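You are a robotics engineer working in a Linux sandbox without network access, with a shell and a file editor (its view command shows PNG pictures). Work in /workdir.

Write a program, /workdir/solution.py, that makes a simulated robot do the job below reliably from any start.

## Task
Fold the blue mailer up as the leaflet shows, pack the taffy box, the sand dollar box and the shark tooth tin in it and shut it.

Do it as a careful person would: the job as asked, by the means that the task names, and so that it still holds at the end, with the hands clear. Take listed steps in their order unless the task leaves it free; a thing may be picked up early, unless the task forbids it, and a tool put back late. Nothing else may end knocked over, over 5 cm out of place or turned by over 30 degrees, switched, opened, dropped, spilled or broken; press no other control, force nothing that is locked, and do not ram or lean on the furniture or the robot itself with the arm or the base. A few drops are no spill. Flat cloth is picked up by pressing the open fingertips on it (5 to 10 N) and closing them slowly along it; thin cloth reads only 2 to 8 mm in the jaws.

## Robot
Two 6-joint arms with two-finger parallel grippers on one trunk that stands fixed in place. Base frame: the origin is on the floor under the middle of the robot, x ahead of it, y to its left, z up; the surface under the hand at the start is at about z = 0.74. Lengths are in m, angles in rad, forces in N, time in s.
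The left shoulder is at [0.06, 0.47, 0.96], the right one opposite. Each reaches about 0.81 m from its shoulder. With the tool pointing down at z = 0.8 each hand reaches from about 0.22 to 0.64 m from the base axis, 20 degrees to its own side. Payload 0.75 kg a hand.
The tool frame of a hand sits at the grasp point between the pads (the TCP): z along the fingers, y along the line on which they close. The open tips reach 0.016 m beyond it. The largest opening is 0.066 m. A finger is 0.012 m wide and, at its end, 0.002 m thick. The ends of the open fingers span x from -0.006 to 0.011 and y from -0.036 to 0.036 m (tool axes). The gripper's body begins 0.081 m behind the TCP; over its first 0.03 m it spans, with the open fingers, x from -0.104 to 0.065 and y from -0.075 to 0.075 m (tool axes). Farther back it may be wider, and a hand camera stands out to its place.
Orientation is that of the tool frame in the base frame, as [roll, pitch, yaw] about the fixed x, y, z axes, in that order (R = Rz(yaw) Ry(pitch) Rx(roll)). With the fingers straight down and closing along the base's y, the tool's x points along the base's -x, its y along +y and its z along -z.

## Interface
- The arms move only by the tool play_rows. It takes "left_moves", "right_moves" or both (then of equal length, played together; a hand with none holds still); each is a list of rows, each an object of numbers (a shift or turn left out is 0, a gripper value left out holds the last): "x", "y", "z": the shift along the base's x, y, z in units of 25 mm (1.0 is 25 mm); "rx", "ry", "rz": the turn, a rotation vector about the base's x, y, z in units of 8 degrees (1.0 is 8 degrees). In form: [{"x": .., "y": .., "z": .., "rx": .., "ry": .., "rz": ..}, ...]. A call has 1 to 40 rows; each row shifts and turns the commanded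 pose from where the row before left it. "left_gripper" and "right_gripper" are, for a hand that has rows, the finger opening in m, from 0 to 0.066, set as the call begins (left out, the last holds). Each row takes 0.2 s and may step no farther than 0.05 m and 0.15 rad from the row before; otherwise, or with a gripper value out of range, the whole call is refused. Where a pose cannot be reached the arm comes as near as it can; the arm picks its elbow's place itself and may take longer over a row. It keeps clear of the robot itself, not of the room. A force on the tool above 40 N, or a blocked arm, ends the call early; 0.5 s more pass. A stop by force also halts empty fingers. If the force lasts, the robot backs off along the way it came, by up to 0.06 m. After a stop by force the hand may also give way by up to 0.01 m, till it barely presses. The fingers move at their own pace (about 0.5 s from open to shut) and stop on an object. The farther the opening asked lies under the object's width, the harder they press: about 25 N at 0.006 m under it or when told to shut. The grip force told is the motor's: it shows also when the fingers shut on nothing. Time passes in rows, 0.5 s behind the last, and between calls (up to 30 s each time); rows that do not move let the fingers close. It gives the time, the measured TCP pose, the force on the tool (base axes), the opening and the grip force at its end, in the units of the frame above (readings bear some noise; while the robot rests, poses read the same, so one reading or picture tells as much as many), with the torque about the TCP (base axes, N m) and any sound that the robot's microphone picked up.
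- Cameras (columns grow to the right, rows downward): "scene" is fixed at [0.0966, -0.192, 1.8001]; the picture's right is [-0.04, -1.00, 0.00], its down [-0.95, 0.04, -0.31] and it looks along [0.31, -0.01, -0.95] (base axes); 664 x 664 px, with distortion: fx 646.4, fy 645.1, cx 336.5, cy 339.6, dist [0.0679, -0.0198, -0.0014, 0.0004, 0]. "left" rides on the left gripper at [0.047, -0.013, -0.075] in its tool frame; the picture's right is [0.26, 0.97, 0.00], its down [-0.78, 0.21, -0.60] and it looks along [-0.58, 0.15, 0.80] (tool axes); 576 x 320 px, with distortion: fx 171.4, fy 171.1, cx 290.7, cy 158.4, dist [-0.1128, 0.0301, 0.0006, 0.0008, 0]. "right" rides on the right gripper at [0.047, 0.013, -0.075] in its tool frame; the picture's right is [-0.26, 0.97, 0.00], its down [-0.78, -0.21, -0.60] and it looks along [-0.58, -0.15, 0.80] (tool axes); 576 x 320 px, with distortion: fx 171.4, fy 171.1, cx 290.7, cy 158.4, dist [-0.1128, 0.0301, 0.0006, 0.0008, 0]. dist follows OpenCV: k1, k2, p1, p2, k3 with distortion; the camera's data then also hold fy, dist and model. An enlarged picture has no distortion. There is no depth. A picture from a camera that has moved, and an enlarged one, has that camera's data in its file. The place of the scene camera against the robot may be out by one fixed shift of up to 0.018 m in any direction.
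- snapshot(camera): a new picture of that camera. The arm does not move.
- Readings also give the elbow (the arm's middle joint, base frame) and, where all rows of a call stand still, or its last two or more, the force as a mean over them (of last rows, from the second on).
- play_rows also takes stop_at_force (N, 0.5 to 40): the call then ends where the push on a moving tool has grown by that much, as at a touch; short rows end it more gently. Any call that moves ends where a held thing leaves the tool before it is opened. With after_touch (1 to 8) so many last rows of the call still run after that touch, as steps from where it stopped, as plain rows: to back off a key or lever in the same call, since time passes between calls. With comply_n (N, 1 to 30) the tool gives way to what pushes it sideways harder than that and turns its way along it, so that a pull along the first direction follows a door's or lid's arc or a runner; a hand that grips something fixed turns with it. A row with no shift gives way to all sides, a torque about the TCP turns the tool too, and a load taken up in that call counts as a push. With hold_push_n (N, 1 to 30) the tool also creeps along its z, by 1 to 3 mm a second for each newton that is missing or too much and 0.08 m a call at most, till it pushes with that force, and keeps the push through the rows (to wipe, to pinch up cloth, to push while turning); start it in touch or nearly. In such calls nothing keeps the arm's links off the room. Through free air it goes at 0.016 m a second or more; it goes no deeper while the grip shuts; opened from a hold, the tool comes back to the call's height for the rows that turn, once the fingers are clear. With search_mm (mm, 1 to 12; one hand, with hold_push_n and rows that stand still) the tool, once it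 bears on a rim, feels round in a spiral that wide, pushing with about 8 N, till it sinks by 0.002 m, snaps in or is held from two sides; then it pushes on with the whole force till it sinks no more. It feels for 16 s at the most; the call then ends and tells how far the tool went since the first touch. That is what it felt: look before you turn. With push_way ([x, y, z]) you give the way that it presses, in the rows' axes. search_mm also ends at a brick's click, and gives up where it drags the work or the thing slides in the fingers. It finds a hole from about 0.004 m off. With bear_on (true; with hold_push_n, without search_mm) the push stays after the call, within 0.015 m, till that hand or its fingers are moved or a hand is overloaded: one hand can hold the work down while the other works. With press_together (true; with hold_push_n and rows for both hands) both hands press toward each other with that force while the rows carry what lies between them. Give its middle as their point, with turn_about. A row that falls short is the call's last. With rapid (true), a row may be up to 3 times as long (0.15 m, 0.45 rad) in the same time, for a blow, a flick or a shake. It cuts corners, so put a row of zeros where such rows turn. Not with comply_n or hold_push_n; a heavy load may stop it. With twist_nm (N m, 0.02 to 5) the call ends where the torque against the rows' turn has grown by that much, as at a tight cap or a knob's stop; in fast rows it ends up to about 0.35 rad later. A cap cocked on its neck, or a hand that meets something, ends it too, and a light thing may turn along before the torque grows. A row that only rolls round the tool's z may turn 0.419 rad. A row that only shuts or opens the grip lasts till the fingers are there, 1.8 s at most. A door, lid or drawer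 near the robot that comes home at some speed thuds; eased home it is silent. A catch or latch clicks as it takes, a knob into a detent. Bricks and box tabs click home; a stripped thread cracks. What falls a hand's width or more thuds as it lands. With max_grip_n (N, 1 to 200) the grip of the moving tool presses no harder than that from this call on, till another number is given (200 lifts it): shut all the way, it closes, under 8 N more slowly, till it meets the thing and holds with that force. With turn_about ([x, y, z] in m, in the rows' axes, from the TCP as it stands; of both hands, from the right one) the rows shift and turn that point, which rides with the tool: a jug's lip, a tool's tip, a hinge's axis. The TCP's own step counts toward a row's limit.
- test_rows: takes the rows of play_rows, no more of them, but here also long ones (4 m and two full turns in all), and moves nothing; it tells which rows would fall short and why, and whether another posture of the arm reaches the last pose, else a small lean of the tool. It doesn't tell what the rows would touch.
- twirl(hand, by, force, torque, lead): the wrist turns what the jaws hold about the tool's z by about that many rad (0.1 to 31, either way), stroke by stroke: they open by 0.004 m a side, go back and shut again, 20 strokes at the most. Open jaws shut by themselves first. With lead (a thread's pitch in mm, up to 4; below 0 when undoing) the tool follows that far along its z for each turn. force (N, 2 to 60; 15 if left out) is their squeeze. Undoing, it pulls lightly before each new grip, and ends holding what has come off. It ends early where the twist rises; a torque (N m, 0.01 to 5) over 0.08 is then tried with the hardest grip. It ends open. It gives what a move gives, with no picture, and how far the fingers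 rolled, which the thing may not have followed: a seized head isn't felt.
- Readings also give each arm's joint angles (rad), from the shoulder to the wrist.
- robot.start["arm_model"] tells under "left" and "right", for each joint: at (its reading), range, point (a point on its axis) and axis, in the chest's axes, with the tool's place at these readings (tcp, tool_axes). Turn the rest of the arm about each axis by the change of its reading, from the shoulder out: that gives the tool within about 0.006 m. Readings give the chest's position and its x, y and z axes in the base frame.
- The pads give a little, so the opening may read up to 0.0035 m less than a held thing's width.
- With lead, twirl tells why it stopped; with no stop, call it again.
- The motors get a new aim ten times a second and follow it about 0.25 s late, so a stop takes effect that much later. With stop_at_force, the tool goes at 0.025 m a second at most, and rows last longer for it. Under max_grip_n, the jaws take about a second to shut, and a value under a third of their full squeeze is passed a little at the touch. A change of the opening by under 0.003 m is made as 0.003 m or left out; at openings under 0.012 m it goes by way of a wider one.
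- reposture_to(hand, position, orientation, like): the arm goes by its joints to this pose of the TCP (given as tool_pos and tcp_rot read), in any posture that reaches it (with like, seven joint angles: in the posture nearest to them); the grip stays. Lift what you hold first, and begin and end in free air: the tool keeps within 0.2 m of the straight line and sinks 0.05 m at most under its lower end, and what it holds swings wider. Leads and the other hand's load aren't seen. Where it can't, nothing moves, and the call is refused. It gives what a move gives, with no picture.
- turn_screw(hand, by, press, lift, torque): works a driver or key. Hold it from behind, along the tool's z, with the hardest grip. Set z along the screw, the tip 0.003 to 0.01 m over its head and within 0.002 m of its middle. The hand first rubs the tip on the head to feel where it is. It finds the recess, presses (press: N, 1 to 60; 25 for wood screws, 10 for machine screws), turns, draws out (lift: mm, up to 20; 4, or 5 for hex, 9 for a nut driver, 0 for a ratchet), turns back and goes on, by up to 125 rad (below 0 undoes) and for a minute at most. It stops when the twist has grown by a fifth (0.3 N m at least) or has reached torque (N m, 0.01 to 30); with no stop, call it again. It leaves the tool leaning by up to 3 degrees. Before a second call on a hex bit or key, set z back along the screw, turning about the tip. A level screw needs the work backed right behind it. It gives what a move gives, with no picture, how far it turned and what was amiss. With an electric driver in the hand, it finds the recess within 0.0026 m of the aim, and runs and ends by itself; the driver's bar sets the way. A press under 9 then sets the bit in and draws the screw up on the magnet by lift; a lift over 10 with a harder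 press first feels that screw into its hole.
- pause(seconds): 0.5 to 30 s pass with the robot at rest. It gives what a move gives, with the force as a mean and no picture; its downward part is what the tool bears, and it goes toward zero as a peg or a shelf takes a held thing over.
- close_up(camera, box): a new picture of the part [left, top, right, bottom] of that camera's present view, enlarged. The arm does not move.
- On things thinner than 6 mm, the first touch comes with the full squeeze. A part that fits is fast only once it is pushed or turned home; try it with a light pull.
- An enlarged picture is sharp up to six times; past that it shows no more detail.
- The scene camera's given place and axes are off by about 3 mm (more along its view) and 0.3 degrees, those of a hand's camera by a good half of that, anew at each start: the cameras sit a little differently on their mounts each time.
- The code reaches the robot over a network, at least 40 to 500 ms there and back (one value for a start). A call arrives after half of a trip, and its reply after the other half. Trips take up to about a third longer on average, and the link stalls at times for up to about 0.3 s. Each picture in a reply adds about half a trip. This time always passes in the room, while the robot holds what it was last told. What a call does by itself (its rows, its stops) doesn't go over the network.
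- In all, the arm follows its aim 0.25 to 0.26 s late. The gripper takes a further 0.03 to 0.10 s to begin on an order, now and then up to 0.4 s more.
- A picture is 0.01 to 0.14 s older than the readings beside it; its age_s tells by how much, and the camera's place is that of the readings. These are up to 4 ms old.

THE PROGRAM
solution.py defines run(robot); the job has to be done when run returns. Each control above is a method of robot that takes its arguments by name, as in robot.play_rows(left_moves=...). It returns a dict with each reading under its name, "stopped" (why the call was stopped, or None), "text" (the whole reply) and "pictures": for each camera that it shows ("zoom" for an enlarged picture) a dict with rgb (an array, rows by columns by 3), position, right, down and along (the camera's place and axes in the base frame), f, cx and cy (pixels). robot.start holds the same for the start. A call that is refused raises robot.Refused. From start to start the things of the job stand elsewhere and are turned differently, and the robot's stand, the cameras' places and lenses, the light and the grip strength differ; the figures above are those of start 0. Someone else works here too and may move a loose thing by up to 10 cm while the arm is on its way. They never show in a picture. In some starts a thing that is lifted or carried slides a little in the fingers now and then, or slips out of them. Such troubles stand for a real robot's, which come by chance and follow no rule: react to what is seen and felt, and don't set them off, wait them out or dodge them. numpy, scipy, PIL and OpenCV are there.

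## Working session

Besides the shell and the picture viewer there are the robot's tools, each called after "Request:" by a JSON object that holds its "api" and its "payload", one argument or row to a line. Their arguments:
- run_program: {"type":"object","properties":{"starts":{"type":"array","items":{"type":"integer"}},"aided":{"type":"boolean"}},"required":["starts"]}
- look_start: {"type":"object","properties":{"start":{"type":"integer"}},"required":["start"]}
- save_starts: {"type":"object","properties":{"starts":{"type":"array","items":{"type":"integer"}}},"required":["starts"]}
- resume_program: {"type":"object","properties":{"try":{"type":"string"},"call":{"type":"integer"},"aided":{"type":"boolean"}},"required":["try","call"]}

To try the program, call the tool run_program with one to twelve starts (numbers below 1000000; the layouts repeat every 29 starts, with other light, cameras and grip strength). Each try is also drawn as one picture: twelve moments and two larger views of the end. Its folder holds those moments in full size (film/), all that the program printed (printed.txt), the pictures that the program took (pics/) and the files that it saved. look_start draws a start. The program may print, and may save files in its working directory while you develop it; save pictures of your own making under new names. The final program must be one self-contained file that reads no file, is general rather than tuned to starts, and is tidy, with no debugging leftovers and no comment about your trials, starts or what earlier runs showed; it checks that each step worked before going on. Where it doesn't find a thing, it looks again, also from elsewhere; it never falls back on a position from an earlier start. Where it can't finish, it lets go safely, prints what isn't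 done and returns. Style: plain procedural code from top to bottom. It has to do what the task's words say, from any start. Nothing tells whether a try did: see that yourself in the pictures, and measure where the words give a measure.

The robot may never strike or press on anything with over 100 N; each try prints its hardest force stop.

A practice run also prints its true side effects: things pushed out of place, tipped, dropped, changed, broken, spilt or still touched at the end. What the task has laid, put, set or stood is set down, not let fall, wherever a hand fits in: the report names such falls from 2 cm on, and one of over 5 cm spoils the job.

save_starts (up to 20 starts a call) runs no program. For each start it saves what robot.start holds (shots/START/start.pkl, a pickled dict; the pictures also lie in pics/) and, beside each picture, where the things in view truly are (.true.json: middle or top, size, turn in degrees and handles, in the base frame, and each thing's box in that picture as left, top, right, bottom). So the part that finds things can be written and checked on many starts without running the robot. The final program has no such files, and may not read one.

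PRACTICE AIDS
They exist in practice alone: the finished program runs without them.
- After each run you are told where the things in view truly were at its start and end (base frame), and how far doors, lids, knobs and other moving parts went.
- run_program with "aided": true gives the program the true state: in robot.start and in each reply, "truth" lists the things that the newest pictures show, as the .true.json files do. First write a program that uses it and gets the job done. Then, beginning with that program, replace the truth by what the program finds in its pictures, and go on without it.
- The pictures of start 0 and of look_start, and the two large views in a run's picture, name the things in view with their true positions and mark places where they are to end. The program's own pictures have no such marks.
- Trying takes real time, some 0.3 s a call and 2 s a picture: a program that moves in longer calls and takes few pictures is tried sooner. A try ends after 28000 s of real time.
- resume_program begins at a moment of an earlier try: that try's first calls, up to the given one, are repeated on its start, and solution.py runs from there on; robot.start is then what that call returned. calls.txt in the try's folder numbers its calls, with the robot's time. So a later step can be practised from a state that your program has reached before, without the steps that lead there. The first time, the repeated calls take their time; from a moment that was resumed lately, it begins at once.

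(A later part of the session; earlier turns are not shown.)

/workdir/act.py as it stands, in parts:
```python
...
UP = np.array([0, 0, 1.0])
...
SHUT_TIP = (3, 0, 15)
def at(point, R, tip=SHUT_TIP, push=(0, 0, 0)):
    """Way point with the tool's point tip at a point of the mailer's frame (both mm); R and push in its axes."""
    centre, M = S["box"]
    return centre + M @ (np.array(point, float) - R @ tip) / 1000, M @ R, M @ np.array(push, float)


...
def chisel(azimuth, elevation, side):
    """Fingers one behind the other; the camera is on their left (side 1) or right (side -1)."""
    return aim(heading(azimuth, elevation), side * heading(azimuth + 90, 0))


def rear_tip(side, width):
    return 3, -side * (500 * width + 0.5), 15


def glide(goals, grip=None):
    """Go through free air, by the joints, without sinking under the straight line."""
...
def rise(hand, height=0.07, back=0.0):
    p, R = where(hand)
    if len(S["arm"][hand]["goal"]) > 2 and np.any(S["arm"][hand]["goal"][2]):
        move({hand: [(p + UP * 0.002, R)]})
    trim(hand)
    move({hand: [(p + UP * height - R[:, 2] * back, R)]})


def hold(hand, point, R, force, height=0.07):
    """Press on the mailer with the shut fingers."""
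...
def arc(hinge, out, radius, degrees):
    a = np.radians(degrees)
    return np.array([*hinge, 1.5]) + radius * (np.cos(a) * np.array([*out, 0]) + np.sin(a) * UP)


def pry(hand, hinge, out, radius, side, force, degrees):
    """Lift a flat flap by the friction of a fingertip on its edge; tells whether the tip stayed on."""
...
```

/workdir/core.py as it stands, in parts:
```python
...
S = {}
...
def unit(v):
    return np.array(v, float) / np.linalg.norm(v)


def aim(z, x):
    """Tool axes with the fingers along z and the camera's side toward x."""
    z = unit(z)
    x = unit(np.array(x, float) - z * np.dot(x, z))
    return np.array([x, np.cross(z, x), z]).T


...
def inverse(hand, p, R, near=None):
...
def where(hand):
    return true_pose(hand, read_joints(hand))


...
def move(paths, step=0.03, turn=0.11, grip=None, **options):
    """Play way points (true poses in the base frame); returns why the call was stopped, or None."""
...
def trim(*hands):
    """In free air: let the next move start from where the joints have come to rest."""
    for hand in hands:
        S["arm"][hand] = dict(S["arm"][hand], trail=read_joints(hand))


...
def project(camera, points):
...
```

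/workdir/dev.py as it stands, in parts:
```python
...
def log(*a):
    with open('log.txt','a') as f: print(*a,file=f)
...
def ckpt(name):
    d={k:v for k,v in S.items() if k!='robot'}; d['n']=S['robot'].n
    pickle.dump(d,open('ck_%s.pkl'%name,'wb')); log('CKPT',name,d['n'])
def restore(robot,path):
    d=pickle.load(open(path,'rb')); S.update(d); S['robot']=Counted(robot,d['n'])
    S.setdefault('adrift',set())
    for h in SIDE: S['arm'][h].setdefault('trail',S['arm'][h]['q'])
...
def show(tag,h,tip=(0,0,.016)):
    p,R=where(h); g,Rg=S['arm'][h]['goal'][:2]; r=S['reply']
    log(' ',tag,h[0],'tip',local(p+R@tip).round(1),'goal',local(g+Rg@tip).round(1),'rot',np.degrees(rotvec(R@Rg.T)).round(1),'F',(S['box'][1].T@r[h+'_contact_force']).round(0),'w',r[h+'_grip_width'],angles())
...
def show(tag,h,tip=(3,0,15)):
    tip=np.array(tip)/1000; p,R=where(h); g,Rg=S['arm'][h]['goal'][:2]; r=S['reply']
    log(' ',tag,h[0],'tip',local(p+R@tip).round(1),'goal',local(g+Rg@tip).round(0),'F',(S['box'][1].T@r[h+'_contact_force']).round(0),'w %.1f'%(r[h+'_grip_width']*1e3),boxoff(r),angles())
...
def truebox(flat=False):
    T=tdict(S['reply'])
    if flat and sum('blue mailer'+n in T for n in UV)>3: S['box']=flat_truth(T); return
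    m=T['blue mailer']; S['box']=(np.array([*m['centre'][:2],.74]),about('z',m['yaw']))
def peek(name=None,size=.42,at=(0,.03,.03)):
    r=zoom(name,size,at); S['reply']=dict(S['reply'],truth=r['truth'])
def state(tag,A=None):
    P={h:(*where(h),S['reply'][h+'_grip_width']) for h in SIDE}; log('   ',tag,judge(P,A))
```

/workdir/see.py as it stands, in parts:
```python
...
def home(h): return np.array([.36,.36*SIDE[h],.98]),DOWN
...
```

View /workdir/start0/pics/000_scene.png

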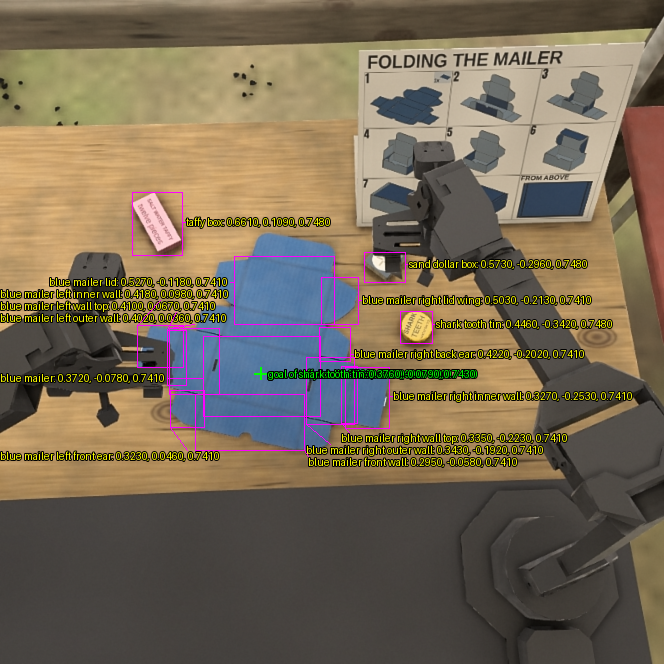

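```bash
cd /workdir && ./V 3 450; ls runs/021_start219
```

```text
  hold r tip [21.  32.5  2.6] goal [22. 32.  3.] F [-9. -7. 20.] w 0.0 box(-0 0 1 y0 t0) 
None box d(-0 0 1) yaw 0 tilt 0 
  down l tip [  23.5 -117.6    0.7] goal [  22. -114.    0.] F [ 5. -9. 15.] w 65.9 box(0 0 1 y0 t0) 
  edge l tip [  22.9 -107.9    1.2] goal [  22. -109.    0.] F [  6. -13.   6.] w 65.9 box(0 1 1 y0 t0) 
  pried l tip [  21.7 -101.    25.7] goal [  22. -102.   29.] F [  0. -11.  -9.] w 65.9 box(0 3 1 y-1 t0) F=25
True
  released l tip [ 22.4 -80.   29.9] goal [ 22. -80.  31.] F [-7. 11. -6.] w 65.6 box(0 3 1 y-1 t0) F=6.2
    pry l q=[-47  33  99  -8  41 -49] reach 0.437 low 112 xmin 296 | r q=[ 45  48  87  61  36 -11] reach 0.480 low 29 xmin 320 | hands 52 f-/rail
  under l tip [  21.4 -100.3    4.5] goal [  22. -103.    1.] F [ 4. -7.  0.] w 36.0 box(0 3 1 y0 t0) F=9.7
    under l q=[-36  32 119 -94  28  43] reach 0.355 low 41 xmin 288 | r q=[ 45  48  87  61  36 -11] reach 0.480 low 29 xmin 320 | hands 88 f-/f+
under box d(0 3 1) yaw 0 tilt 0 F=10
  arc30 l tip [ 22.2 -96.   23.3] goal [ 22. -97.  24.] F [ -1.  -2. -11.] w 36.2 box(0 3 3 y0 t1) B=1.3 F=25
  arc60 l tip [ 22.1 -80.4  43.3] goal [ 22. -78.  45.] F [-1. -5. -8.] w 36.3 box(0 3 2 y0 t1) B=1.1 F=51 lO=0.3 rO=0.3
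  arc90 l tip [ 22.7 -54.6  52.4] goal [ 22. -53.  52.] F [  6. -11.   3.] w 36.2 box(0 3 1 y0 t0) F=84 lO=0.3 rO=0.3
    arc l q=[-41  28 112 -74  26  16] reach 0.386 low 89 xmin 294 | r q=[ 45  48  87  61  36 -11] reach 0.479 low 29 xmin 320 | hands 56 f-/rail
arc box d(0 3 1) yaw 0 tilt 0 F=84
  arc120 l tip [ 22.1 -28.5  45.9] goal [ 22. -27.  46.] F [  4. -11.   6.] w 35.7 box(0 3 1 y0 t0) F=116 lO=0.3 rO=0.3
  arc150 l tip [22.  -9.9 31.3] goal [22. -8. 28.] F [ 10. -19.  18.] w 35.5 box(0 3 1 y0 t0) F=144 lFE=-16 rFE=-16
  STOP call 144 stopped in row 2 (left hand): the force on the tool passed its limit at 40 N (the readings are from after the 
  arc168 l tip [20.5 -2.7 25.5] goal [20. -3. 26.] F [ 0. -1.  4.] w 35.5 box(-1 6 1 y-1 t0) F=153 lFE=-50 lO=0.5 rBE=0.3 rFE=-50 rO=0.8
    arc l q=[-46  37 102 -75  24  12] reach 0.427 low 61 xmin 303 | r q=[ 45  48  87  60  36 -10] reach 0.480 low 30 xmin 321 | hands 19 f-/f+
arc box d(-1 6 1) yaw -1 tilt 0 F=153 lFE=-50 rFE=-50 rO=1
  arc172 l tip [18.6  3.  20.5] goal [22. -1. 10.] F [ 5. -8. 10.] w 35.0 box(-3 9 1 y-1 t0) F=159 lFE=-67 lO=0.4 rBE=0.3 rFE=-67 rO=0.5
  back l tip [ 18.6 -90.9  79. ] goal [ 22. -95.  70.] F [-5.  8. -7.] w 35.5 box(-3 25 2 y0 t0) F=85 lFE=-31 rBE=0.3 rFE=-31
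done box d(-3 25 2) yaw 0 tilt 0 F=85 lFE=-31 rFE=-31
CKPT F 151
calls.txt
ck_F.pkl
film
film.png
log.txt
pics
printed.txt
solution.py
z04_under.png
z05_arc.png
z06_arc.png
z07_done.png
```

View /workdir/m0.png

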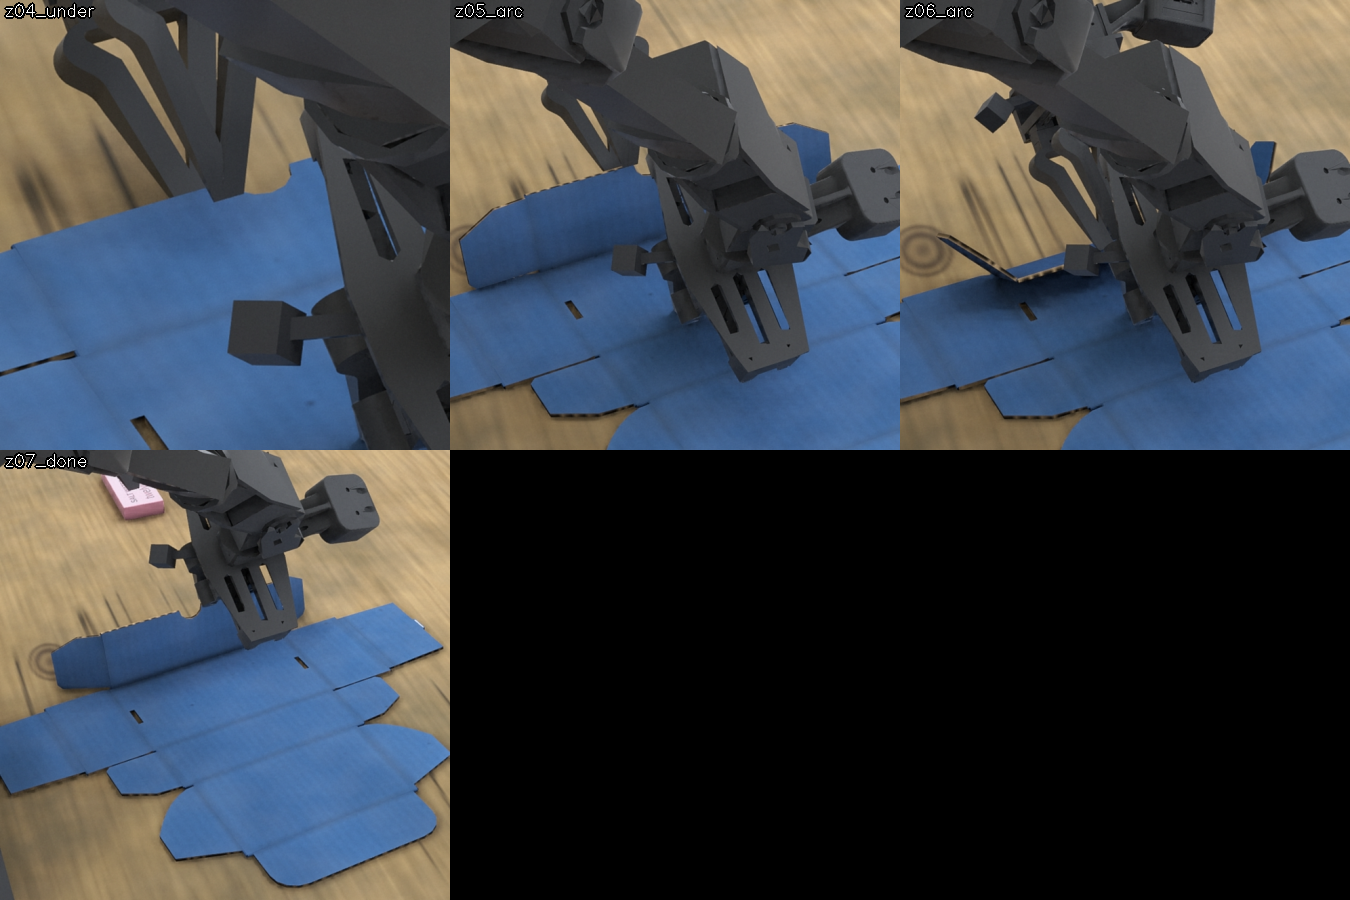

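```bash
cd /workdir && cat > e9.py <<'EOF'
def run(robot):
    restore(robot,'/workdir/runs/019_start219/ck_A.pkl'); S['reply']=robot.start
    F,L,s='left','right',1
    hold(L,(22,32,3),chisel(-90,50,s),17); peek(None); truebox(True)
    hg,out=(22,-51.5),(0,-1)
    log(pry(F,hg,out,58,-s,13,30))
    R=chisel(90,50,-s); w=.036; tip=rear_tip(-s,w); o=np.array([0,-1.,0])
    glide({F:at((22,-122,25),R,tip)},grip={F:w}); move({F:[at((22,-118,8),R,tip)]}); trim(F)
    move({F:[at((22,-114,1),R,tip,-UP),at((22,-112,1),R,tip,-2*UP),at((22,-103,1),R,tip,-2*UP-3*o),at((22,-103,1),R,tip,-5*o)]},step=.004); show('under',F,tip)
    def pose(b,f=4,r=51):
        a=np.radians(b); al=np.cos(a)*o+np.sin(a)*UP; ac=np.cos(a)*UP-np.sin(a)*o
        return at(arc(hg,out,r,b)-np.interp(b,(0,50),(5,1.5))*ac,R,tip,f*ac-np.interp(b,(0,60,100,130),(5,0,0,f*.3))*al)
    move({F:[pose(b) for b in range(10,141,10)]},step=.012); show('arc',F,tip); ckpt('F135')
    rise(L,.05,.06); show('alone',F,tip)
    for b,f in ((145,8),(148,12),(151,15),(154,17),(157,18),(160,18),(164,18),(168,16),(172,14),(176,14)):
        if move({F:[pose(b,f)]*2},step=.012): break
        show('arc%d'%b,F,tip)
    peek('flat',.3,(0,-.03,.03))
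    move({F:[at(arc(hg,out,51,b),R,tip) for b in (170,160,140,120,100,80,65)]+[at((22,-95,70),R,tip)]},step=.015); show('back',F,tip)
    rise(F); peek('done',.4); truebox(True); ckpt('F')
EOF
./mk core.py dev.py see.py geo.py act.py items.py e9.py
```

```text
(no output)
```

Request:
{"api": "resume_program", "payload": {
  "try": "019_start219",
  "call": 123,
  "aided": true
}}

```text
start 219: the program ran to its end; ended at 229 s after 30 calls; force stops 1, the hardest at 40 N; side effects: none; picture: runs/022_start219/film.png
truly, at the start (base frame, m): blue mailer middle [0.371, -0.011, 0.741], turned -85.0 degrees; taffy box middle [0.487, 0.23, 0.748], turned 107.0 degrees; blue mailer inside top [0.375, -0.011, 0.743], turned -85.0 degrees; sand dollar box middle [0.391, -0.309, 0.748], turned -140.0 degrees; shark tooth tin middle [0.523, -0.211, 0.748], turned 101.0 degrees; blue mailer left wall top middle [0.359, 0.138, 0.741], turned to -0.0 degrees (shut 90.0, open 0.0); blue mailer left outer wall middle [0.362, 0.106, 0.741], turned to -0.0 degrees (shut 90.0, open 0.0); blue mailer left back ear middle [0.441, 0.103, 0.741], turned to 0.0 degrees (shut 90.0, open 0.0); blue mailer left inner wall middle [0.356, 0.17, 0.741], turned to -0.0 degrees (shut 90.0, open 0.0); blue mailer left front ear middle [0.284, 0.089, 0.741], turned to -0.0 degrees (shut 90.0, open 0.0); blue mailer left lid wing middle [0.522, 0.1, 0.741], turned to 0.0 degrees (shut 90.0, open 0.0); blue mailer back wall middle [0.452, -0.004, 0.741], turned to -0.0 degrees (shut 90.0, open 0.0); blue mailer front wall middle [0.292, -0.018, 0.741], turned to 0.0 degrees (shut 90.0, open 0.0); blue mailer lid middle [0.53, 0.002, 0.741], turned to -0.0 degrees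 (shut 90.0, open 0.0); blue mailer right front ear middle [0.302, -0.125, 0.741], turned to -0.0 degrees (shut 90.0, open 0.0); blue mailer right wall top middle [0.384, -0.16, 0.741], turned to -0.0 degrees (shut 90.0, open 0.0)
truly, at the end (base frame, m): blue mailer middle [0.399, 0.021, 0.742], turned -172.0 degrees; taffy box middle [0.42, 0.422, 0.748], turned 90.0 degrees; blue mailer inside top [0.399, 0.017, 0.743], turned -172.0 degrees; sand dollar box middle [0.343, -0.431, 0.748], turned -180.0 degrees; shark tooth tin middle [0.459, -0.432, 0.748], turned 75.0 degrees; blue mailer back wall middle [0.41, -0.059, 0.742], turned to 0.0 degrees (shut 90.0, open 0.0); blue mailer right back ear middle [0.303, -0.072, 0.742], turned to 0.1 degrees (shut 90.0, open 0.0); blue mailer front wall middle [0.392, 0.069, 0.77], turned to 95.6 degrees (shut 90.0, open 0.0); blue mailer lid middle [0.421, -0.137, 0.742], turned to -0.0 degrees (shut 90.0, open 0.0); blue mailer right outer wall middle [0.282, 0.005, 0.742], turned to 0.2 degrees (shut 90.0, open 0.0); blue mailer right lid wing middle [0.324, -0.151, 0.742], turned to 0.0 degrees (shut 90.0, open 0.0); blue mailer left back ear middle [0.516, -0.042, 0.742], turned to 0.1 degrees (shut 90.0, open 0.0); blue mailer right front ear middle [0.289, 0.07, 0.77], turned to -41.0 degrees (shut 90.0, open 0.0); blue mailer right wall top middle [0.25, 0.0, 0.742], turned to 0.2 degrees (shut 90.0, open 0.0); blue mailer left lid wing middle [0.518, -0.123, 0.742], turned to 0.0 degrees (shut 90.0, open 0.0); blue mailer left outer wall middle [0.515, 0.038, 0.742], turned to 0.2 degrees (shut 90.0, open 0.0)
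truly, parts that move: blue mailer left wall top turns from 90 (shut) to 0 (open) degrees: -0 at the start, -0 to -0 on the way, -0 at the end; blue mailer left outer wall turns from 90 (shut) to 0 (open) degrees: -0 at the start, -0 to 0.2 on the way, 0.2 at the end; blue mailer left back ear turns from 90 (shut) to 0 (open) degrees: 0 at the start, 0 to 0.1 on the way, 0.1 at the end; blue mailer left inner wall turns from 90 (shut) to 0 (open) degrees: -0 at the start, -0 to -0 on the way, -0 at the end; blue mailer left front ear turns from 90 (shut) to 0 (open) degrees: -0 at the start, -78.8 to -0 on the way, -41 at the end; blue mailer left lid wing turns from 90 (shut) to 0 (open) degrees: 0 at the start, 0 to 0 on the way, 0 at the end; blue mailer back wall turns from 90 (shut) to 0 (open) degrees: -0 at the start, -0 to 0.2 on the way, 0 at the end; blue mailer front wall turns from 90 (shut) to 0 (open) degrees: 0 at the start, 0 to 163.4 on the way, 95.6 at the end
```

```bash
cd /workdir && ./V 2 500
```

```text
None box d(-0 0 1) yaw 0 tilt 0 
  down l tip [  22.6 -116.4    1. ] goal [  22. -114.    0.] F [ 5. -7. 14.] w 65.8 box(-0 0 1 y0 t0) 
  edge l tip [  22.2 -108.3    1.6] goal [  22. -110.    0.] F [  4. -11.   7.] w 65.9 box(-0 0 1 y0 t0) 
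  pried l tip [  21.5 -100.9   26.4] goal [  22. -102.   29.] F [  1. -13.  -7.] w 65.9 box(0 2 1 y0 t0) F=25
True
  under l tip [  21.9 -100.3    4.1] goal [  22. -103.    1.] F [ 4. -6.  0.] w 36.0 box(0 2 1 y0 t0) F=10
  arc l tip [ 22.5 -14.9  34.8] goal [ 22. -13.  35.] F [  6. -11.  10.] w 35.4 box(0 2 1 y0 t0) F=137 lFE=-3.4 rFE=-3.4
CKPT F135 137
  alone l tip [ 22.6 -13.9  34.4] goal [ 22. -13.  35.] F [ 5. -8.  8.] w 35.4 box(0 3 1 y0 t0) F=138 lFE=-5.6 rFE=-5.6
  arc145 l tip [ 22.6 -11.5  31.7] goal [ 22. -11.  32.] F [  5. -12.  13.] w 35.0 box(-1 3 1 y0 t0) F=142 lFE=-9.0 rFE=-9.0
  arc148 l tip [22.3 -9.8 29.7] goal [22. -9. 30.] F [  5. -11.  18.] w 34.6 box(-1 3 1 y0 t0) F=145 lFE=-16 rFE=-16
  arc151 l tip [22.4 -8.7 27.8] goal [22. -8. 28.] F [  6. -12.  23.] w 34.2 box(-1 3 1 y0 t0) F=148 lFE=-23 rFE=-23
  arc154 l tip [22.4 -7.7 25.9] goal [22. -6. 25.] F [  7. -14.  27.] w 34.1 box(-1 3 1 y0 t0) F=150 lFE=-30 rFE=-30
  arc157 l tip [22.2 -6.9 24.2] goal [22. -5. 23.] F [  6. -15.  29.] w 33.9 box(-1 3 1 y0 t0) F=152 lFE=-38 rFE=-38
  arc160 l tip [22.4 -5.5 21.8] goal [22. -4. 20.] F [  6. -12.  28.] w 33.8 box(-1 4 1 y0 t0) F=156 lFE=-51 rFE=-51
  arc164 l tip [22.4 -4.  17.4] goal [22. -3. 17.] F [ 4. -8. 26.] w 33.4 box(-1 4 1 y0 t0) F=161 lFE=-70 rFE=-70
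  arc168 l tip [22.3 -3.4 16.4] goal [22. -2. 14.] F [  9. -14.  29.] w 33.8 box(-1 4 1 y0 t0) F=163 lFE=-77 rFE=-77
  arc172 l tip [21.5 -1.7 16.1] goal [22. -1. 10.] F [  9. -14.  31.] w 33.9 box(-2 5 1 y0 t0) F=163 lFE=-79 rFE=-79 rO=0.3
  STOP call 149 stopped in row 2 (left hand): the force on the tool passed its limit at 40 N (the readings are from after the 
flat box d(-2 6 1) yaw 0 tilt 0 F=162 lFE=-77 rFE=-77
  back l tip [ 19.7 -91.4  76.4] goal [ 22. -95.  70.] F [-6.  8. -7.] w 32.6 box(-4 19 2 y0 t0) F=96 lFE=-41 rFE=-41
done box d(-4 19 2) yaw 0 tilt 0 F=96 rFE=-41
CKPT F 153
```

```bash
cd /workdir && cat > e9.py <<'EOF'
def run(robot):
    import time
    restore(robot,'/workdir/runs/022_start219/ck_F135.pkl'); S['reply']=robot.start
    F,L,s='left','right',1
    hg,out=(22,-51.5),(0,-1)
    R=chisel(90,50,-s); w=.036; tip=rear_tip(-s,w); o=np.array([0,-1.,0])
    def pose(b,f=4,r=51):
        a=np.radians(b); al=np.cos(a)*o+np.sin(a)*UP; ac=np.cos(a)*UP-np.sin(a)*o
        return at(arc(hg,out,r,b)-np.interp(b,(0,50),(5,1.5))*ac,R,tip,f*ac-np.interp(b,(0,60,100,130),(5,0,0,f*.3))*al)
    for T in (0,0,5,30,60):
        move({F:[pose(b) for b in (70,90,110,125,135,140)][(5 if S['robot'].n==137 else 0):]},step=.02); show('arc',F,tip)
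        t=time.time()
        for k in range(0,T,30): S['reply']=S['robot'].pause(seconds=min(T,30))
        show('held %d real %.0f'%(T,time.time()-t),F,tip)
        move({F:[pose(b,0) for b in (120,100,80,60,50)]},step=.02); show('back',F,tip)
    S['reply']=S['robot'].pause(seconds=30); show('rested',F,tip)
EOF
./mk core.py dev.py see.py geo.py act.py items.py e9.py
```

```text
(no output)
```

Request:
{"api": "resume_program", "payload": {
  "try": "022_start219",
  "call": 137,
  "aided": true
}}

```text
start 219: the program ran to its end; ended at 356 s after 15 calls; force stops 0; side effects: shore mailer is still touched; picture: runs/023_start219/film.png
truly, at the start (base frame, m): blue mailer middle [0.371, -0.011, 0.741], turned -85.0 degrees; taffy box middle [0.487, 0.23, 0.748], turned 107.0 degrees; blue mailer inside top [0.375, -0.011, 0.743], turned -85.0 degrees; sand dollar box middle [0.391, -0.309, 0.748], turned -140.0 degrees; shark tooth tin middle [0.523, -0.211, 0.748], turned 101.0 degrees; blue mailer left wall top middle [0.359, 0.138, 0.741], turned to -0.0 degrees (shut 90.0, open 0.0); blue mailer left outer wall middle [0.362, 0.106, 0.741], turned to -0.0 degrees (shut 90.0, open 0.0); blue mailer left back ear middle [0.441, 0.103, 0.741], turned to 0.0 degrees (shut 90.0, open 0.0); blue mailer left inner wall middle [0.356, 0.17, 0.741], turned to -0.0 degrees (shut 90.0, open 0.0); blue mailer left front ear middle [0.284, 0.089, 0.741], turned to -0.0 degrees (shut 90.0, open 0.0); blue mailer left lid wing middle [0.522, 0.1, 0.741], turned to 0.0 degrees (shut 90.0, open 0.0); blue mailer back wall middle [0.452, -0.004, 0.741], turned to -0.0 degrees (shut 90.0, open 0.0); blue mailer front wall middle [0.292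, -0.018, 0.741], turned to 0.0 degrees (shut 90.0, open 0.0); blue mailer lid middle [0.53, 0.002, 0.741], turned to -0.0 degrees (shut 90.0, open 0.0); blue mailer right front ear middle [0.302, -0.125, 0.741], turned to -0.0 degrees (shut 90.0, open 0.0); blue mailer right wall top middle [0.384, -0.16, 0.741], turned to -0.0 degrees (shut 90.0, open 0.0)
truly, at the end (base frame, m): blue mailer middle [0.394, 0.036, 0.741], turned -172.0 degrees; taffy box middle [0.42, 0.422, 0.748], turned 90.0 degrees; blue mailer inside top [0.394, 0.032, 0.743], turned -172.0 degrees; sand dollar box middle [0.343, -0.431, 0.748], turned -180.0 degrees; shark tooth tin middle [0.459, -0.432, 0.748], turned 75.0 degrees; blue mailer back wall middle [0.404, -0.044, 0.742], turned to 0.1 degrees (shut 90.0, open 0.0); blue mailer front wall middle [0.386, 0.09, 0.77], turned to 83.3 degrees (shut 90.0, open 0.0); blue mailer right back ear middle [0.298, -0.057, 0.742], turned to 0.0 degrees (shut 90.0, open 0.0); blue mailer right front ear middle [0.28, 0.076, 0.769], turned to -0.4 degrees (shut 90.0, open 0.0); blue mailer right outer wall middle [0.277, 0.02, 0.742], turned to 0.1 degrees (shut 90.0, open 0.0); blue mailer lid middle [0.415, -0.122, 0.742], turned to -0.0 degrees (shut 90.0, open 0.0); blue mailer left back ear middle [0.511, -0.029, 0.742], turned to 0.0 degrees (shut 90.0, open 0.0); blue mailer left front ear middle [0.493, 0.104, 0.769], turned to -0.4 degrees (shut 90.0, open 0.0); blue mailer right wall top middle [0.245, 0.016, 0.742], turned to 0.2 degrees (shut 90.0, open 0.0); blue mailer right lid wing middle [0.318, -0.136, 0.742], turned to 0.0 degrees (shut 90.0, open 0.0); blue mailer left outer wall middle [0.51, 0.051, 0.742], turned to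 0.1 degrees (shut 90.0, open 0.0)
truly, parts that move: blue mailer left wall top turns from 90 (shut) to 0 (open) degrees: -0 at the start, -0 to -0 on the way, -0 at the end; blue mailer left outer wall turns from 90 (shut) to 0 (open) degrees: -0 at the start, -0 to 0.1 on the way, 0.1 at the end; blue mailer left back ear turns from 90 (shut) to 0 (open) degrees: 0 at the start, 0 to 0 on the way, 0 at the end; blue mailer left inner wall turns from 90 (shut) to 0 (open) degrees: -0 at the start, -0 to -0 on the way, -0 at the end; blue mailer left front ear turns from 90 (shut) to 0 (open) degrees: -0 at the start, -10.5 to -0 on the way, -0.4 at the end; blue mailer left lid wing turns from 90 (shut) to 0 (open) degrees: 0 at the start, 0 to 0 on the way, 0 at the end; blue mailer back wall turns from 90 (shut) to 0 (open) degrees: -0 at the start, -0 to 0.2 on the way, 0.1 at the end; blue mailer front wall turns from 90 (shut) to 0 (open) degrees: 0 at the start, 0 to 139.8 on the way, 83.3 at the end
```

```bash
cd /workdir && cat $(./L)/log.txt
```

```text
  arc l tip [ 22.5 -14.5  34.4] goal [ 22. -13.  35.] F [  5. -11.   9.] w 35.4 box(0 2 1 y0 t0) F=138 lFE=-6.2 rFE=-6.2
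  held 0 real 0 l tip [ 22.5 -14.5  34.4] goal [ 22. -13.  35.] F [  5. -11.   9.] w 35.4 box(0 2 1 y0 t0) F=138 lFE=-6.2 rFE=-6.2
  back l tip [ 23.9 -84.3  39.4] goal [ 22. -85.  40.] F [-6.  7. -6.] w 35.5 box(0 2 1 y0 t0) F=72 lFE=-0.7 rFE=-0.7
  arc l tip [ 24.  -15.   34.4] goal [ 22. -13.  35.] F [  5. -11.  10.] w 35.5 box(0 2 1 y0 t0) F=137 lFE=-4.2 rFE=-4.2
  held 0 real 0 l tip [ 24.  -15.   34.4] goal [ 22. -13.  35.] F [  5. -11.  10.] w 35.5 box(0 2 1 y0 t0) F=137 lFE=-4.2 rFE=-4.2
  back l tip [ 24.1 -85.1  38.9] goal [ 22. -85.  40.] F [-6.  8. -6.] w 35.5 box(0 2 1 y0 t0) F=74 lFE=-0.7 rFE=-0.7
  arc l tip [ 24.6 -15.6  34. ] goal [ 22. -13.  35.] F [  6. -10.  11.] w 35.5 box(0 2 1 y0 t0) F=137 lFE=-4.0 rFE=-4.0
  held 5 real 8 l tip [ 24.7 -14.6  33.5] goal [ 22. -13.  35.] F [ 5. -8.  8.] w 35.7 box(0 2 1 y0 t0) F=139 lFE=-8.0 rFE=-8.0
  back l tip [ 23.9 -85.3  39.5] goal [ 22. -85.  40.] F [-5.  7. -7.] w 35.5 box(0 2 1 y0 t0) F=82 lFE=-0.6 rFE=-0.6
  arc l tip [ 24.1 -15.6  34.2] goal [ 22. -13.  35.] F [  3. -10.  10.] w 35.5 box(0 2 1 y0 t0) F=137 lFE=-3.4 rFE=-3.4
  held 30 real 37 l tip [ 23.8 -13.9  32.7] goal [ 22. -13.  35.] F [ 2. -6.  6.] w 35.5 box(0 3 1 y0 t0) F=140 lFE=-10 rFE=-10
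  back l tip [ 24.2 -85.5  39.6] goal [ 22. -85.  40.] F [-5.  8. -7.] w 35.5 box(0 3 1 y0 t0) F=83 lFE=-0.4 rFE=-0.4
  arc l tip [ 25.6 -15.7  33.8] goal [ 22. -13.  35.] F [  5. -13.  10.] w 35.5 box(0 3 1 y0 t0) F=137 lFE=-3.4 rFE=-3.4
  held 60 real 83 l tip [ 25.4 -13.4  32.3] goal [ 22. -13.  35.] F [ 3. -4.  6.] w 35.5 box(-1 3 1 y0 t0) F=140 lFE=-10 rFE=-10
  back l tip [ 24.5 -84.5  40.4] goal [ 22. -85.  40.] F [-4.  7. -6.] w 35.5 box(-1 3 1 y0 t0) F=83 lFE=-0.4 rFE=-0.4
  rested l tip [ 25.3 -86.3  42. ] goal [ 22. -85.  40.] F [-2.  1. -2.] w 35.5 box(-1 3 1 y0 t0) F=83 lFE=-0.4 rFE=-0.4
```

```bash
cd /workdir
cat > e9.py <<'EOF'
def wait(t): S['reply']=S['robot'].pause(seconds=t)
def on_flap(hinge,out,degrees,radius,R,tip=SHUT_TIP,force=0,inward=0,gap=1.5):
    a=np.radians(degrees); o=np.array([*out,0.]); al=np.cos(a)*o+np.sin(a)*UP; ac=np.cos(a)*UP-np.sin(a)*o
    return at(arc(hinge,out,radius,degrees)-gap*ac,R,tip,force*ac-inward*al)
def run(robot):
    restore(robot,'/workdir/runs/022_start219/ck_F135.pkl'); S['reply']=robot.start
    F,L,s='left','right',1
    hg,out=(22,-51.5),(0,-1)
    R=chisel(90,50,-s); w=.036; tip=rear_tip(-s,w)
    move({F:[on_flap(hg,out,145,51,R,tip,7,2)]}); wait(5); show('held',F,tip)
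    move({F:[on_flap(hg,out,b,51,R,tip) for b in (125,105,85,65)]+[at((22,-95,75),R,tip)]},step=.02); show('back',F,tip)
    rise(L,.1,.05); rise(F); peek(None); truebox(True)
    hold(F,(0,-3,3),chisel(90,70,-s),17,.09); show('hold',F); ckpt('Fh')
    hg,out=(0,51.5),(0,1)
    log(pry(L,hg,out,208.8,s,6,25)); show('released',L); peek('pried',.45,(0,.1,.03))
    E=lambda el:chisel(-90,el,s)
    glide({L:at((0,290,40),E(45))},grip={L:0}); move({L:[at((0,275,10),E(45))]}); trim(L)
    move({L:[at((0,245,9),E(45)),on_flap(hg,out,12,185,E(45))]}); show('under',L)
    for P in (((30,180,35,2),(50,170,28,2),(70,150,25,2)),((73,100,25,3),(76,50,25,5)),((90,50,25,6),(105,50,25,8)),((118,50,28,12),(130,50,32,12)),((143,50,35,12),)):
        move({L:[on_flap(hg,out,b,r,E(el),force=f) for b,r,el,f in P]},step=.02); show('arc%d'%P[-1][0],L); state('')
        if P[-1][0] in (76,143): peek('arc',.45,(0,.03,.06))
    wait(4); show('held',L); show('',F)
    move({L:[on_flap(hg,out,b,50,E(25)) for b in (125,105,85,70)]+[at((0,170,45),E(25))]},step=.02); show('back',L)
    move({L:[at((0,250,60),E(25))]})
    rise(F,.1); peek('done',.5); truebox(True); ckpt('B')
EOF
./mk core.py dev.py see.py geo.py act.py items.py e9.py
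```

```text
(no output)
```

Request:
{"api": "resume_program", "payload": {
  "try": "022_start219",
  "call": 137,
  "aided": true
}}

```text
start 219: the program ran to its end; ended at 264 s after 33 calls; force stops 0; side effects: none; picture: runs/024_start219/film.png
truly, at the start (base frame, m): blue mailer middle [0.371, -0.011, 0.741], turned -85.0 degrees; taffy box middle [0.487, 0.23, 0.748], turned 107.0 degrees; blue mailer inside top [0.375, -0.011, 0.743], turned -85.0 degrees; sand dollar box middle [0.391, -0.309, 0.748], turned -140.0 degrees; shark tooth tin middle [0.523, -0.211, 0.748], turned 101.0 degrees; blue mailer left wall top middle [0.359, 0.138, 0.741], turned to -0.0 degrees (shut 90.0, open 0.0); blue mailer left outer wall middle [0.362, 0.106, 0.741], turned to -0.0 degrees (shut 90.0, open 0.0); blue mailer left back ear middle [0.441, 0.103, 0.741], turned to 0.0 degrees (shut 90.0, open 0.0); blue mailer left inner wall middle [0.356, 0.17, 0.741], turned to -0.0 degrees (shut 90.0, open 0.0); blue mailer left front ear middle [0.284, 0.089, 0.741], turned to -0.0 degrees (shut 90.0, open 0.0); blue mailer left lid wing middle [0.522, 0.1, 0.741], turned to 0.0 degrees (shut 90.0, open 0.0); blue mailer back wall middle [0.452, -0.004, 0.741], turned to -0.0 degrees (shut 90.0, open 0.0); blue mailer front wall middle [0.292, -0.018, 0.741], turned to 0.0 degrees (shut 90.0, open 0.0); blue mailer lid middle [0.53, 0.002, 0.741], turned to -0.0 degrees (shut 90.0, open 0.0); blue mailer right front ear middle [0.302, -0.125, 0.741], turned to -0.0 degrees (shut 90.0, open 0.0); blue mailer right wall top middle [0.384, -0.16, 0.741], turned to -0.0 degrees (shut 90.0, open 0.0)
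truly, at the end (base frame, m): blue mailer middle [0.393, 0.037, 0.742], turned -172.0 degrees; blue mailer inside top [0.394, 0.033, 0.743], turned -172.0 degrees; sand dollar box middle [0.343, -0.431, 0.748], turned -180.0 degrees; shark tooth tin middle [0.459, -0.432, 0.748], turned 75.0 degrees; blue mailer tuck flap middle [0.424, -0.196, 0.742], turned to 0.2 degrees (shut 90.0, open 0.0); blue mailer front wall middle [0.386, 0.091, 0.77], turned to 83.7 degrees (shut 90.0, open 0.0); blue mailer lid middle [0.414, -0.121, 0.742], turned to 0.0 degrees (shut 90.0, open 0.0); blue mailer back wall middle [0.404, -0.043, 0.742], turned to -0.0 degrees (shut 90.0, open 0.0); blue mailer left front ear middle [0.492, 0.108, 0.769], turned to -7.3 degrees (shut 90.0, open 0.0); blue mailer right front ear middle [0.279, 0.08, 0.769], turned to -7.3 degrees (shut 90.0, open 0.0); blue mailer right lid wing middle [0.317, -0.134, 0.742], turned to 0.0 degrees (shut 90.0, open 0.0); blue mailer left outer wall middle [0.51, 0.052, 0.742], turned to 0.1 degrees (shut 90.0, open 0.0); blue mailer left lid wing middle [0.511, -0.108, 0.742], turned to 0.0 degrees (shut 90.0, open 0.0); blue mailer right outer wall middle [0.277, 0.022, 0.742], turned to 0.1 degrees (shut 90.0, open 0.0); blue mailer left back ear middle [0.51, -0.027, 0.742], turned to 0.1 degrees (shut 90.0, open 0.0); blue mailer right back ear middle [0.297, -0.055, 0.742], turned to 0.0 degrees (shut 90.0, open 0.0)
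truly, parts that move: blue mailer left wall top turns from 90 (shut) to 0 (open) degrees: -0 at the start, -0 to 0.2 on the way, 0.2 at the end; blue mailer left outer wall turns from 90 (shut) to 0 (open) degrees: -0 at the start, -0 to 0.1 on the way, 0.1 at the end; blue mailer left back ear turns from 90 (shut) to 0 (open) degrees: 0 at the start, 0 to 0.1 on the way, 0.1 at the end; blue mailer left inner wall turns from 90 (shut) to 0 (open) degrees: -0 at the start, -0 to -0 on the way, -0 at the end; blue mailer left front ear turns from 90 (shut) to 0 (open) degrees: -0 at the start, -21.1 to -0 on the way, -7.3 at the end; blue mailer left lid wing turns from 90 (shut) to 0 (open) degrees: 0 at the start, 0 to 0 on the way, 0 at the end; blue mailer back wall turns from 90 (shut) to 0 (open) degrees: -0 at the start, -0 to 0.2 on the way, -0 at the end; blue mailer front wall turns from 90 (shut) to 0 (open) degrees: 0 at the start, 0 to 144 on the way, 83.7 at the end
```

```bash
cd /workdir && ./V 2 500
```

```text
  held l tip [ 22.3 -11.   30.6] goal [ 22. -11.  32.] F [ 4. -8. 10.] w 35.4 box(0 2 1 y0 t0) F=144 lFE=-21 rFE=-21
  back l tip [ 21.6 -94.8  74.6] goal [ 22. -95.  75.] F [-7.  8. -8.] w 35.5 box(0 2 1 y0 t0) F=84 lFE=-7.3 rFE=-7.3
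None box d(0 2 2) yaw 0 tilt 0 F=84 lFE=-7 rFE=-7
  hold l tip [ 0.1 -3.4  2.9] goal [ 0. -3.  3.] F [-4.  4. 22.] w 0.0 box(-0 -6 1 y1 t0) F=84 lFE=-7.3 rFE=-7.3
CKPT Fh 147
  down r tip [  0.8 267.   -0.1] goal [  0. 265.   0.] F [-2.  1. 10.] w 65.9 box(-0 -6 1 y1 t0) F=84 lFE=-7.3 rFE=-7.3
  edge r tip [  0.2 264.5   0. ] goal [  0. 260.   0.] F [ 5.  9. 10.] w 65.9 box(-0 -6 1 y1 t0) F=84 lFE=-7.3 rFE=-7.3
  pried r tip [  5.8 226.9  89.2] goal [  0. 241.  88.] F [-1. -1. -8.] w 65.9 box(0 -7 1 y1 t0) F=84 lFE=-7.3 rFE=-7.3
False
  released r tip [  5.2 206.4  94.9] goal [  6. 206.  95.] F [-12.  -7.  -4.] w 65.9 box(0 -7 1 y1 t0) F=84 lFE=-7.3 rFE=-7.3
pried box d(0 -7 1) yaw 1 tilt 0 F=84 lFE=-7 rFE=-7
  under r tip [ -1.7 233.1  39.7] goal [ -0. 233.  38.] F [-8. -1. -8.] w 0.0 box(0 -7 1 y1 t0) F=84 lFE=-7.3 rFE=-7.3
  arc70 r tip [  2.5 101.1 144.5] goal [ -0. 104. 142.] F [8. 5. 3.] w 0.0 box(0 -7 1 y1 t0) F=84 lFE=-7.3 rFE=-7.3
     l q=[-48  45  83 -19  37 -40] reach 0.490 low 68 xmin 328 | r q=[ 29  32 102  86  57 -38] reach 0.424 low 117 xmin 350 | hands 68 rail/f+
  arc76 r tip [ 6.5 56.  54.8] goal [-0. 65. 50.] F [7. 5. 6.] w 0.0 box(0 -7 1 y1 t0) F=84 lFE=-7.3 rFE=-7.3
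     l q=[-48  45  83 -20  37 -40] reach 0.490 low 68 xmin 328 | r q=[ 35  47  96  96  55 -49] reach 0.447 low 26 xmin 342 | hands 45 f-/f-
arc box d(0 -7 1) yaw 1 tilt 0 F=84 lFE=-7 rFE=-7
  arc105 r tip [14.3 27.  50.8] goal [-0. 40. 50.] F [8. 5. 4.] w 0.0 box(0 -7 1 y1 t0) F=84 lFE=-7.3 rFE=-7.3
     l q=[-48  45  83 -20  37 -40] reach 0.490 low 68 xmin 328 | r q=[ 38  48  93  96  52 -47] reach 0.458 low 24 xmin 332 | hands 22 f-/f-
  arc130 r tip [20.7  9.1 31.4] goal [ 0. 21. 41.] F [9. 7. 5.] w 0.0 box(0 -7 1 y1 t0) F=84 lFE=-7.3 rFE=-7.3
     l q=[-48  45  83 -20  37 -40] reach 0.490 low 68 xmin 328 | r q=[ 42  49  89  88  45 -37] reach 0.472 low 19 xmin 324 | hands 7 f-/f+
  arc143 r tip [18.5  6.8 18.4] goal [ 0. 12. 33.] F [8. 6. 5.] w 0.0 box(0 -7 1 y1 t0) F=84 lFE=-7.3 rFE=-7.3
     l q=[-48  45  83 -20  37 -40] reach 0.490 low 68 xmin 328 | r q=[ 43  50  87  84  43 -32] reach 0.479 low 14 xmin 325 | hands 6 f-/f+
arc box d(0 -7 1) yaw 1 tilt 0 F=84 lFE=-7 rFE=-7
  held r tip [17.8  6.5 18.2] goal [ 0. 12. 33.] F [7. 6. 5.] w 0.0 box(0 -7 1 y1 t0) F=84 lFE=-7.3 rFE=-7.3
   l tip [ 0.5 -4.1  3. ] goal [ 0. -3.  3.] F [-2.  2. 23.] w 0.0 box(0 -7 1 y1 t0) F=84 lFE=-7.3 rFE=-7.3
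  back r tip [  1.5 170.3  43. ] goal [ -0. 170.  45.] F [-9. -3. -9.] w 0.0 box(0 -7 1 y1 t0) F=84 lFE=-7.3 rFE=-7.3
done box d(0 -7 2) yaw 1 tilt 0 F=84 lFE=-7 rFE=-7
CKPT B 170
```

View /workdir/m0.png

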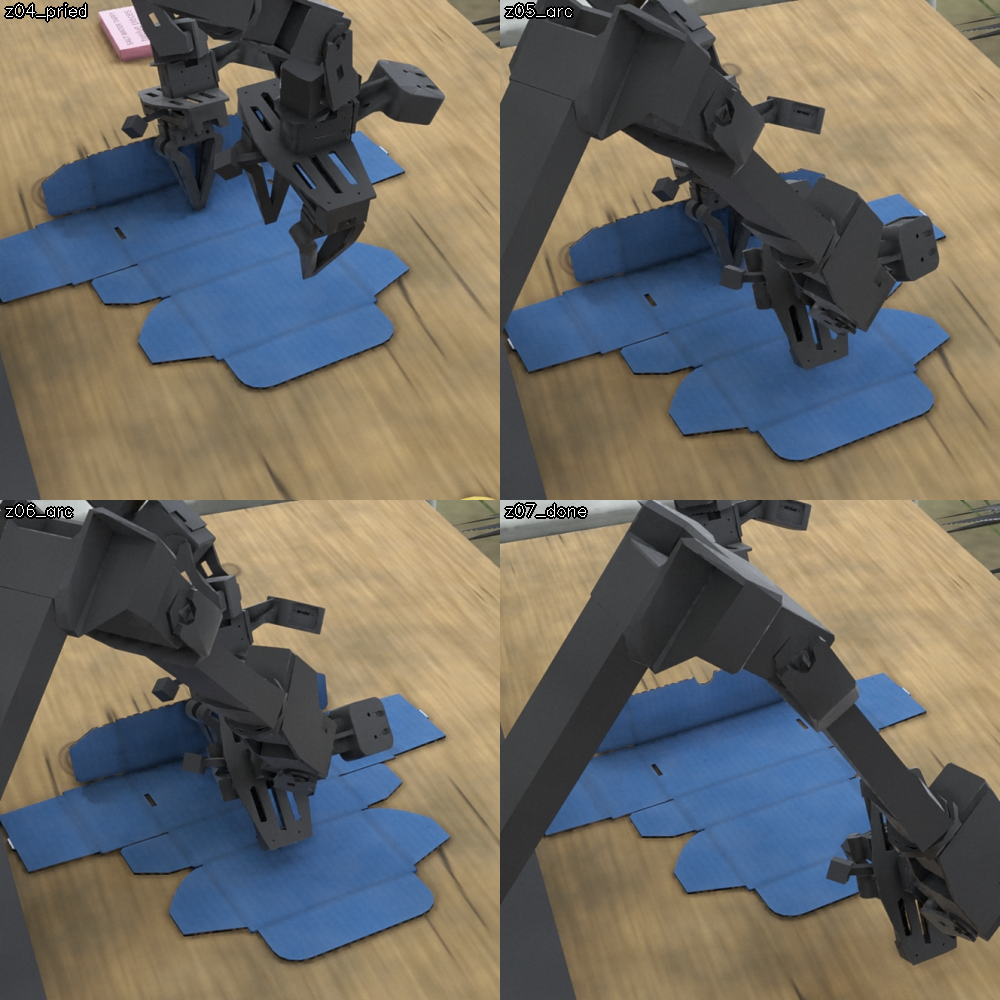

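```bash
cd /workdir && cat > e10.py <<'EOF'
def run(robot):
    restore(robot,'/workdir/runs/022_start219/ck_F135.pkl'); S['reply']=robot.start
    rise('left',.1); rise('right',.1); c=S['scene']; log(c['position'],c['along'])
    glide({'right':home('right')})
    p=np.array([.42,.2,.86]); d=unit(p-c['position'])
    z=unit(np.array([0,0,-1.])-d*(d@[0,0,-1.]))
    for k,x in enumerate((d,np.cross(z,d))):
        R=aim(z,x)
        if abs(inverse('left',p,R)[5])>2: R=aim(z,-x)
        glide({'left':(p,R)},grip={'left':0}); P,Q=where('left')
        q=project(c,P-.05*Q[:,2]); h=.13*c['f']/np.linalg.norm(P-c['position'])
        pic=robot.close_up(camera='scene',box=[int(q[0]-h),int(q[1]-h),int(q[0]+h),int(q[1]+h)])['pictures']['zoom']
        a=np.arange(-120,120,.3); b=np.arange(-170,30,.3); A,B=np.meshgrid(a,b)
        X=P+(A[...,None]*Q[:,1-k]+B[...,None]*Q[:,2])/1000; uv=project(pic,X).astype(np.float32)
        im=cv2.remap(pic['rgb'][:,:,::-1].copy(),uv[...,0],uv[...,1],cv2.INTER_CUBIC)
        im=(255*(im/255.)**.6).astype(np.uint8)
        for v in range(-120,120,20):
            cv2.line(im,(int((v+120)/.3),0),(int((v+120)/.3),999),(0,0,255),1); cv2.putText(im,str(v),(int((v+120)/.3),12),0,.45,(255,0,0))
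        for v in range(-160,30,20):
            cv2.line(im,(0,int((v+170)/.3)),(999,int((v+170)/.3)),(0,0,255),1); cv2.putText(im,str(v),(0,int((v+170)/.3)),0,.45,(255,0,0))
        cv2.imwrite('z%d.png'%k,im)
EOF
./mk core.py dev.py see.py geo.py act.py items.py e10.py
```

```text
(no output)
```

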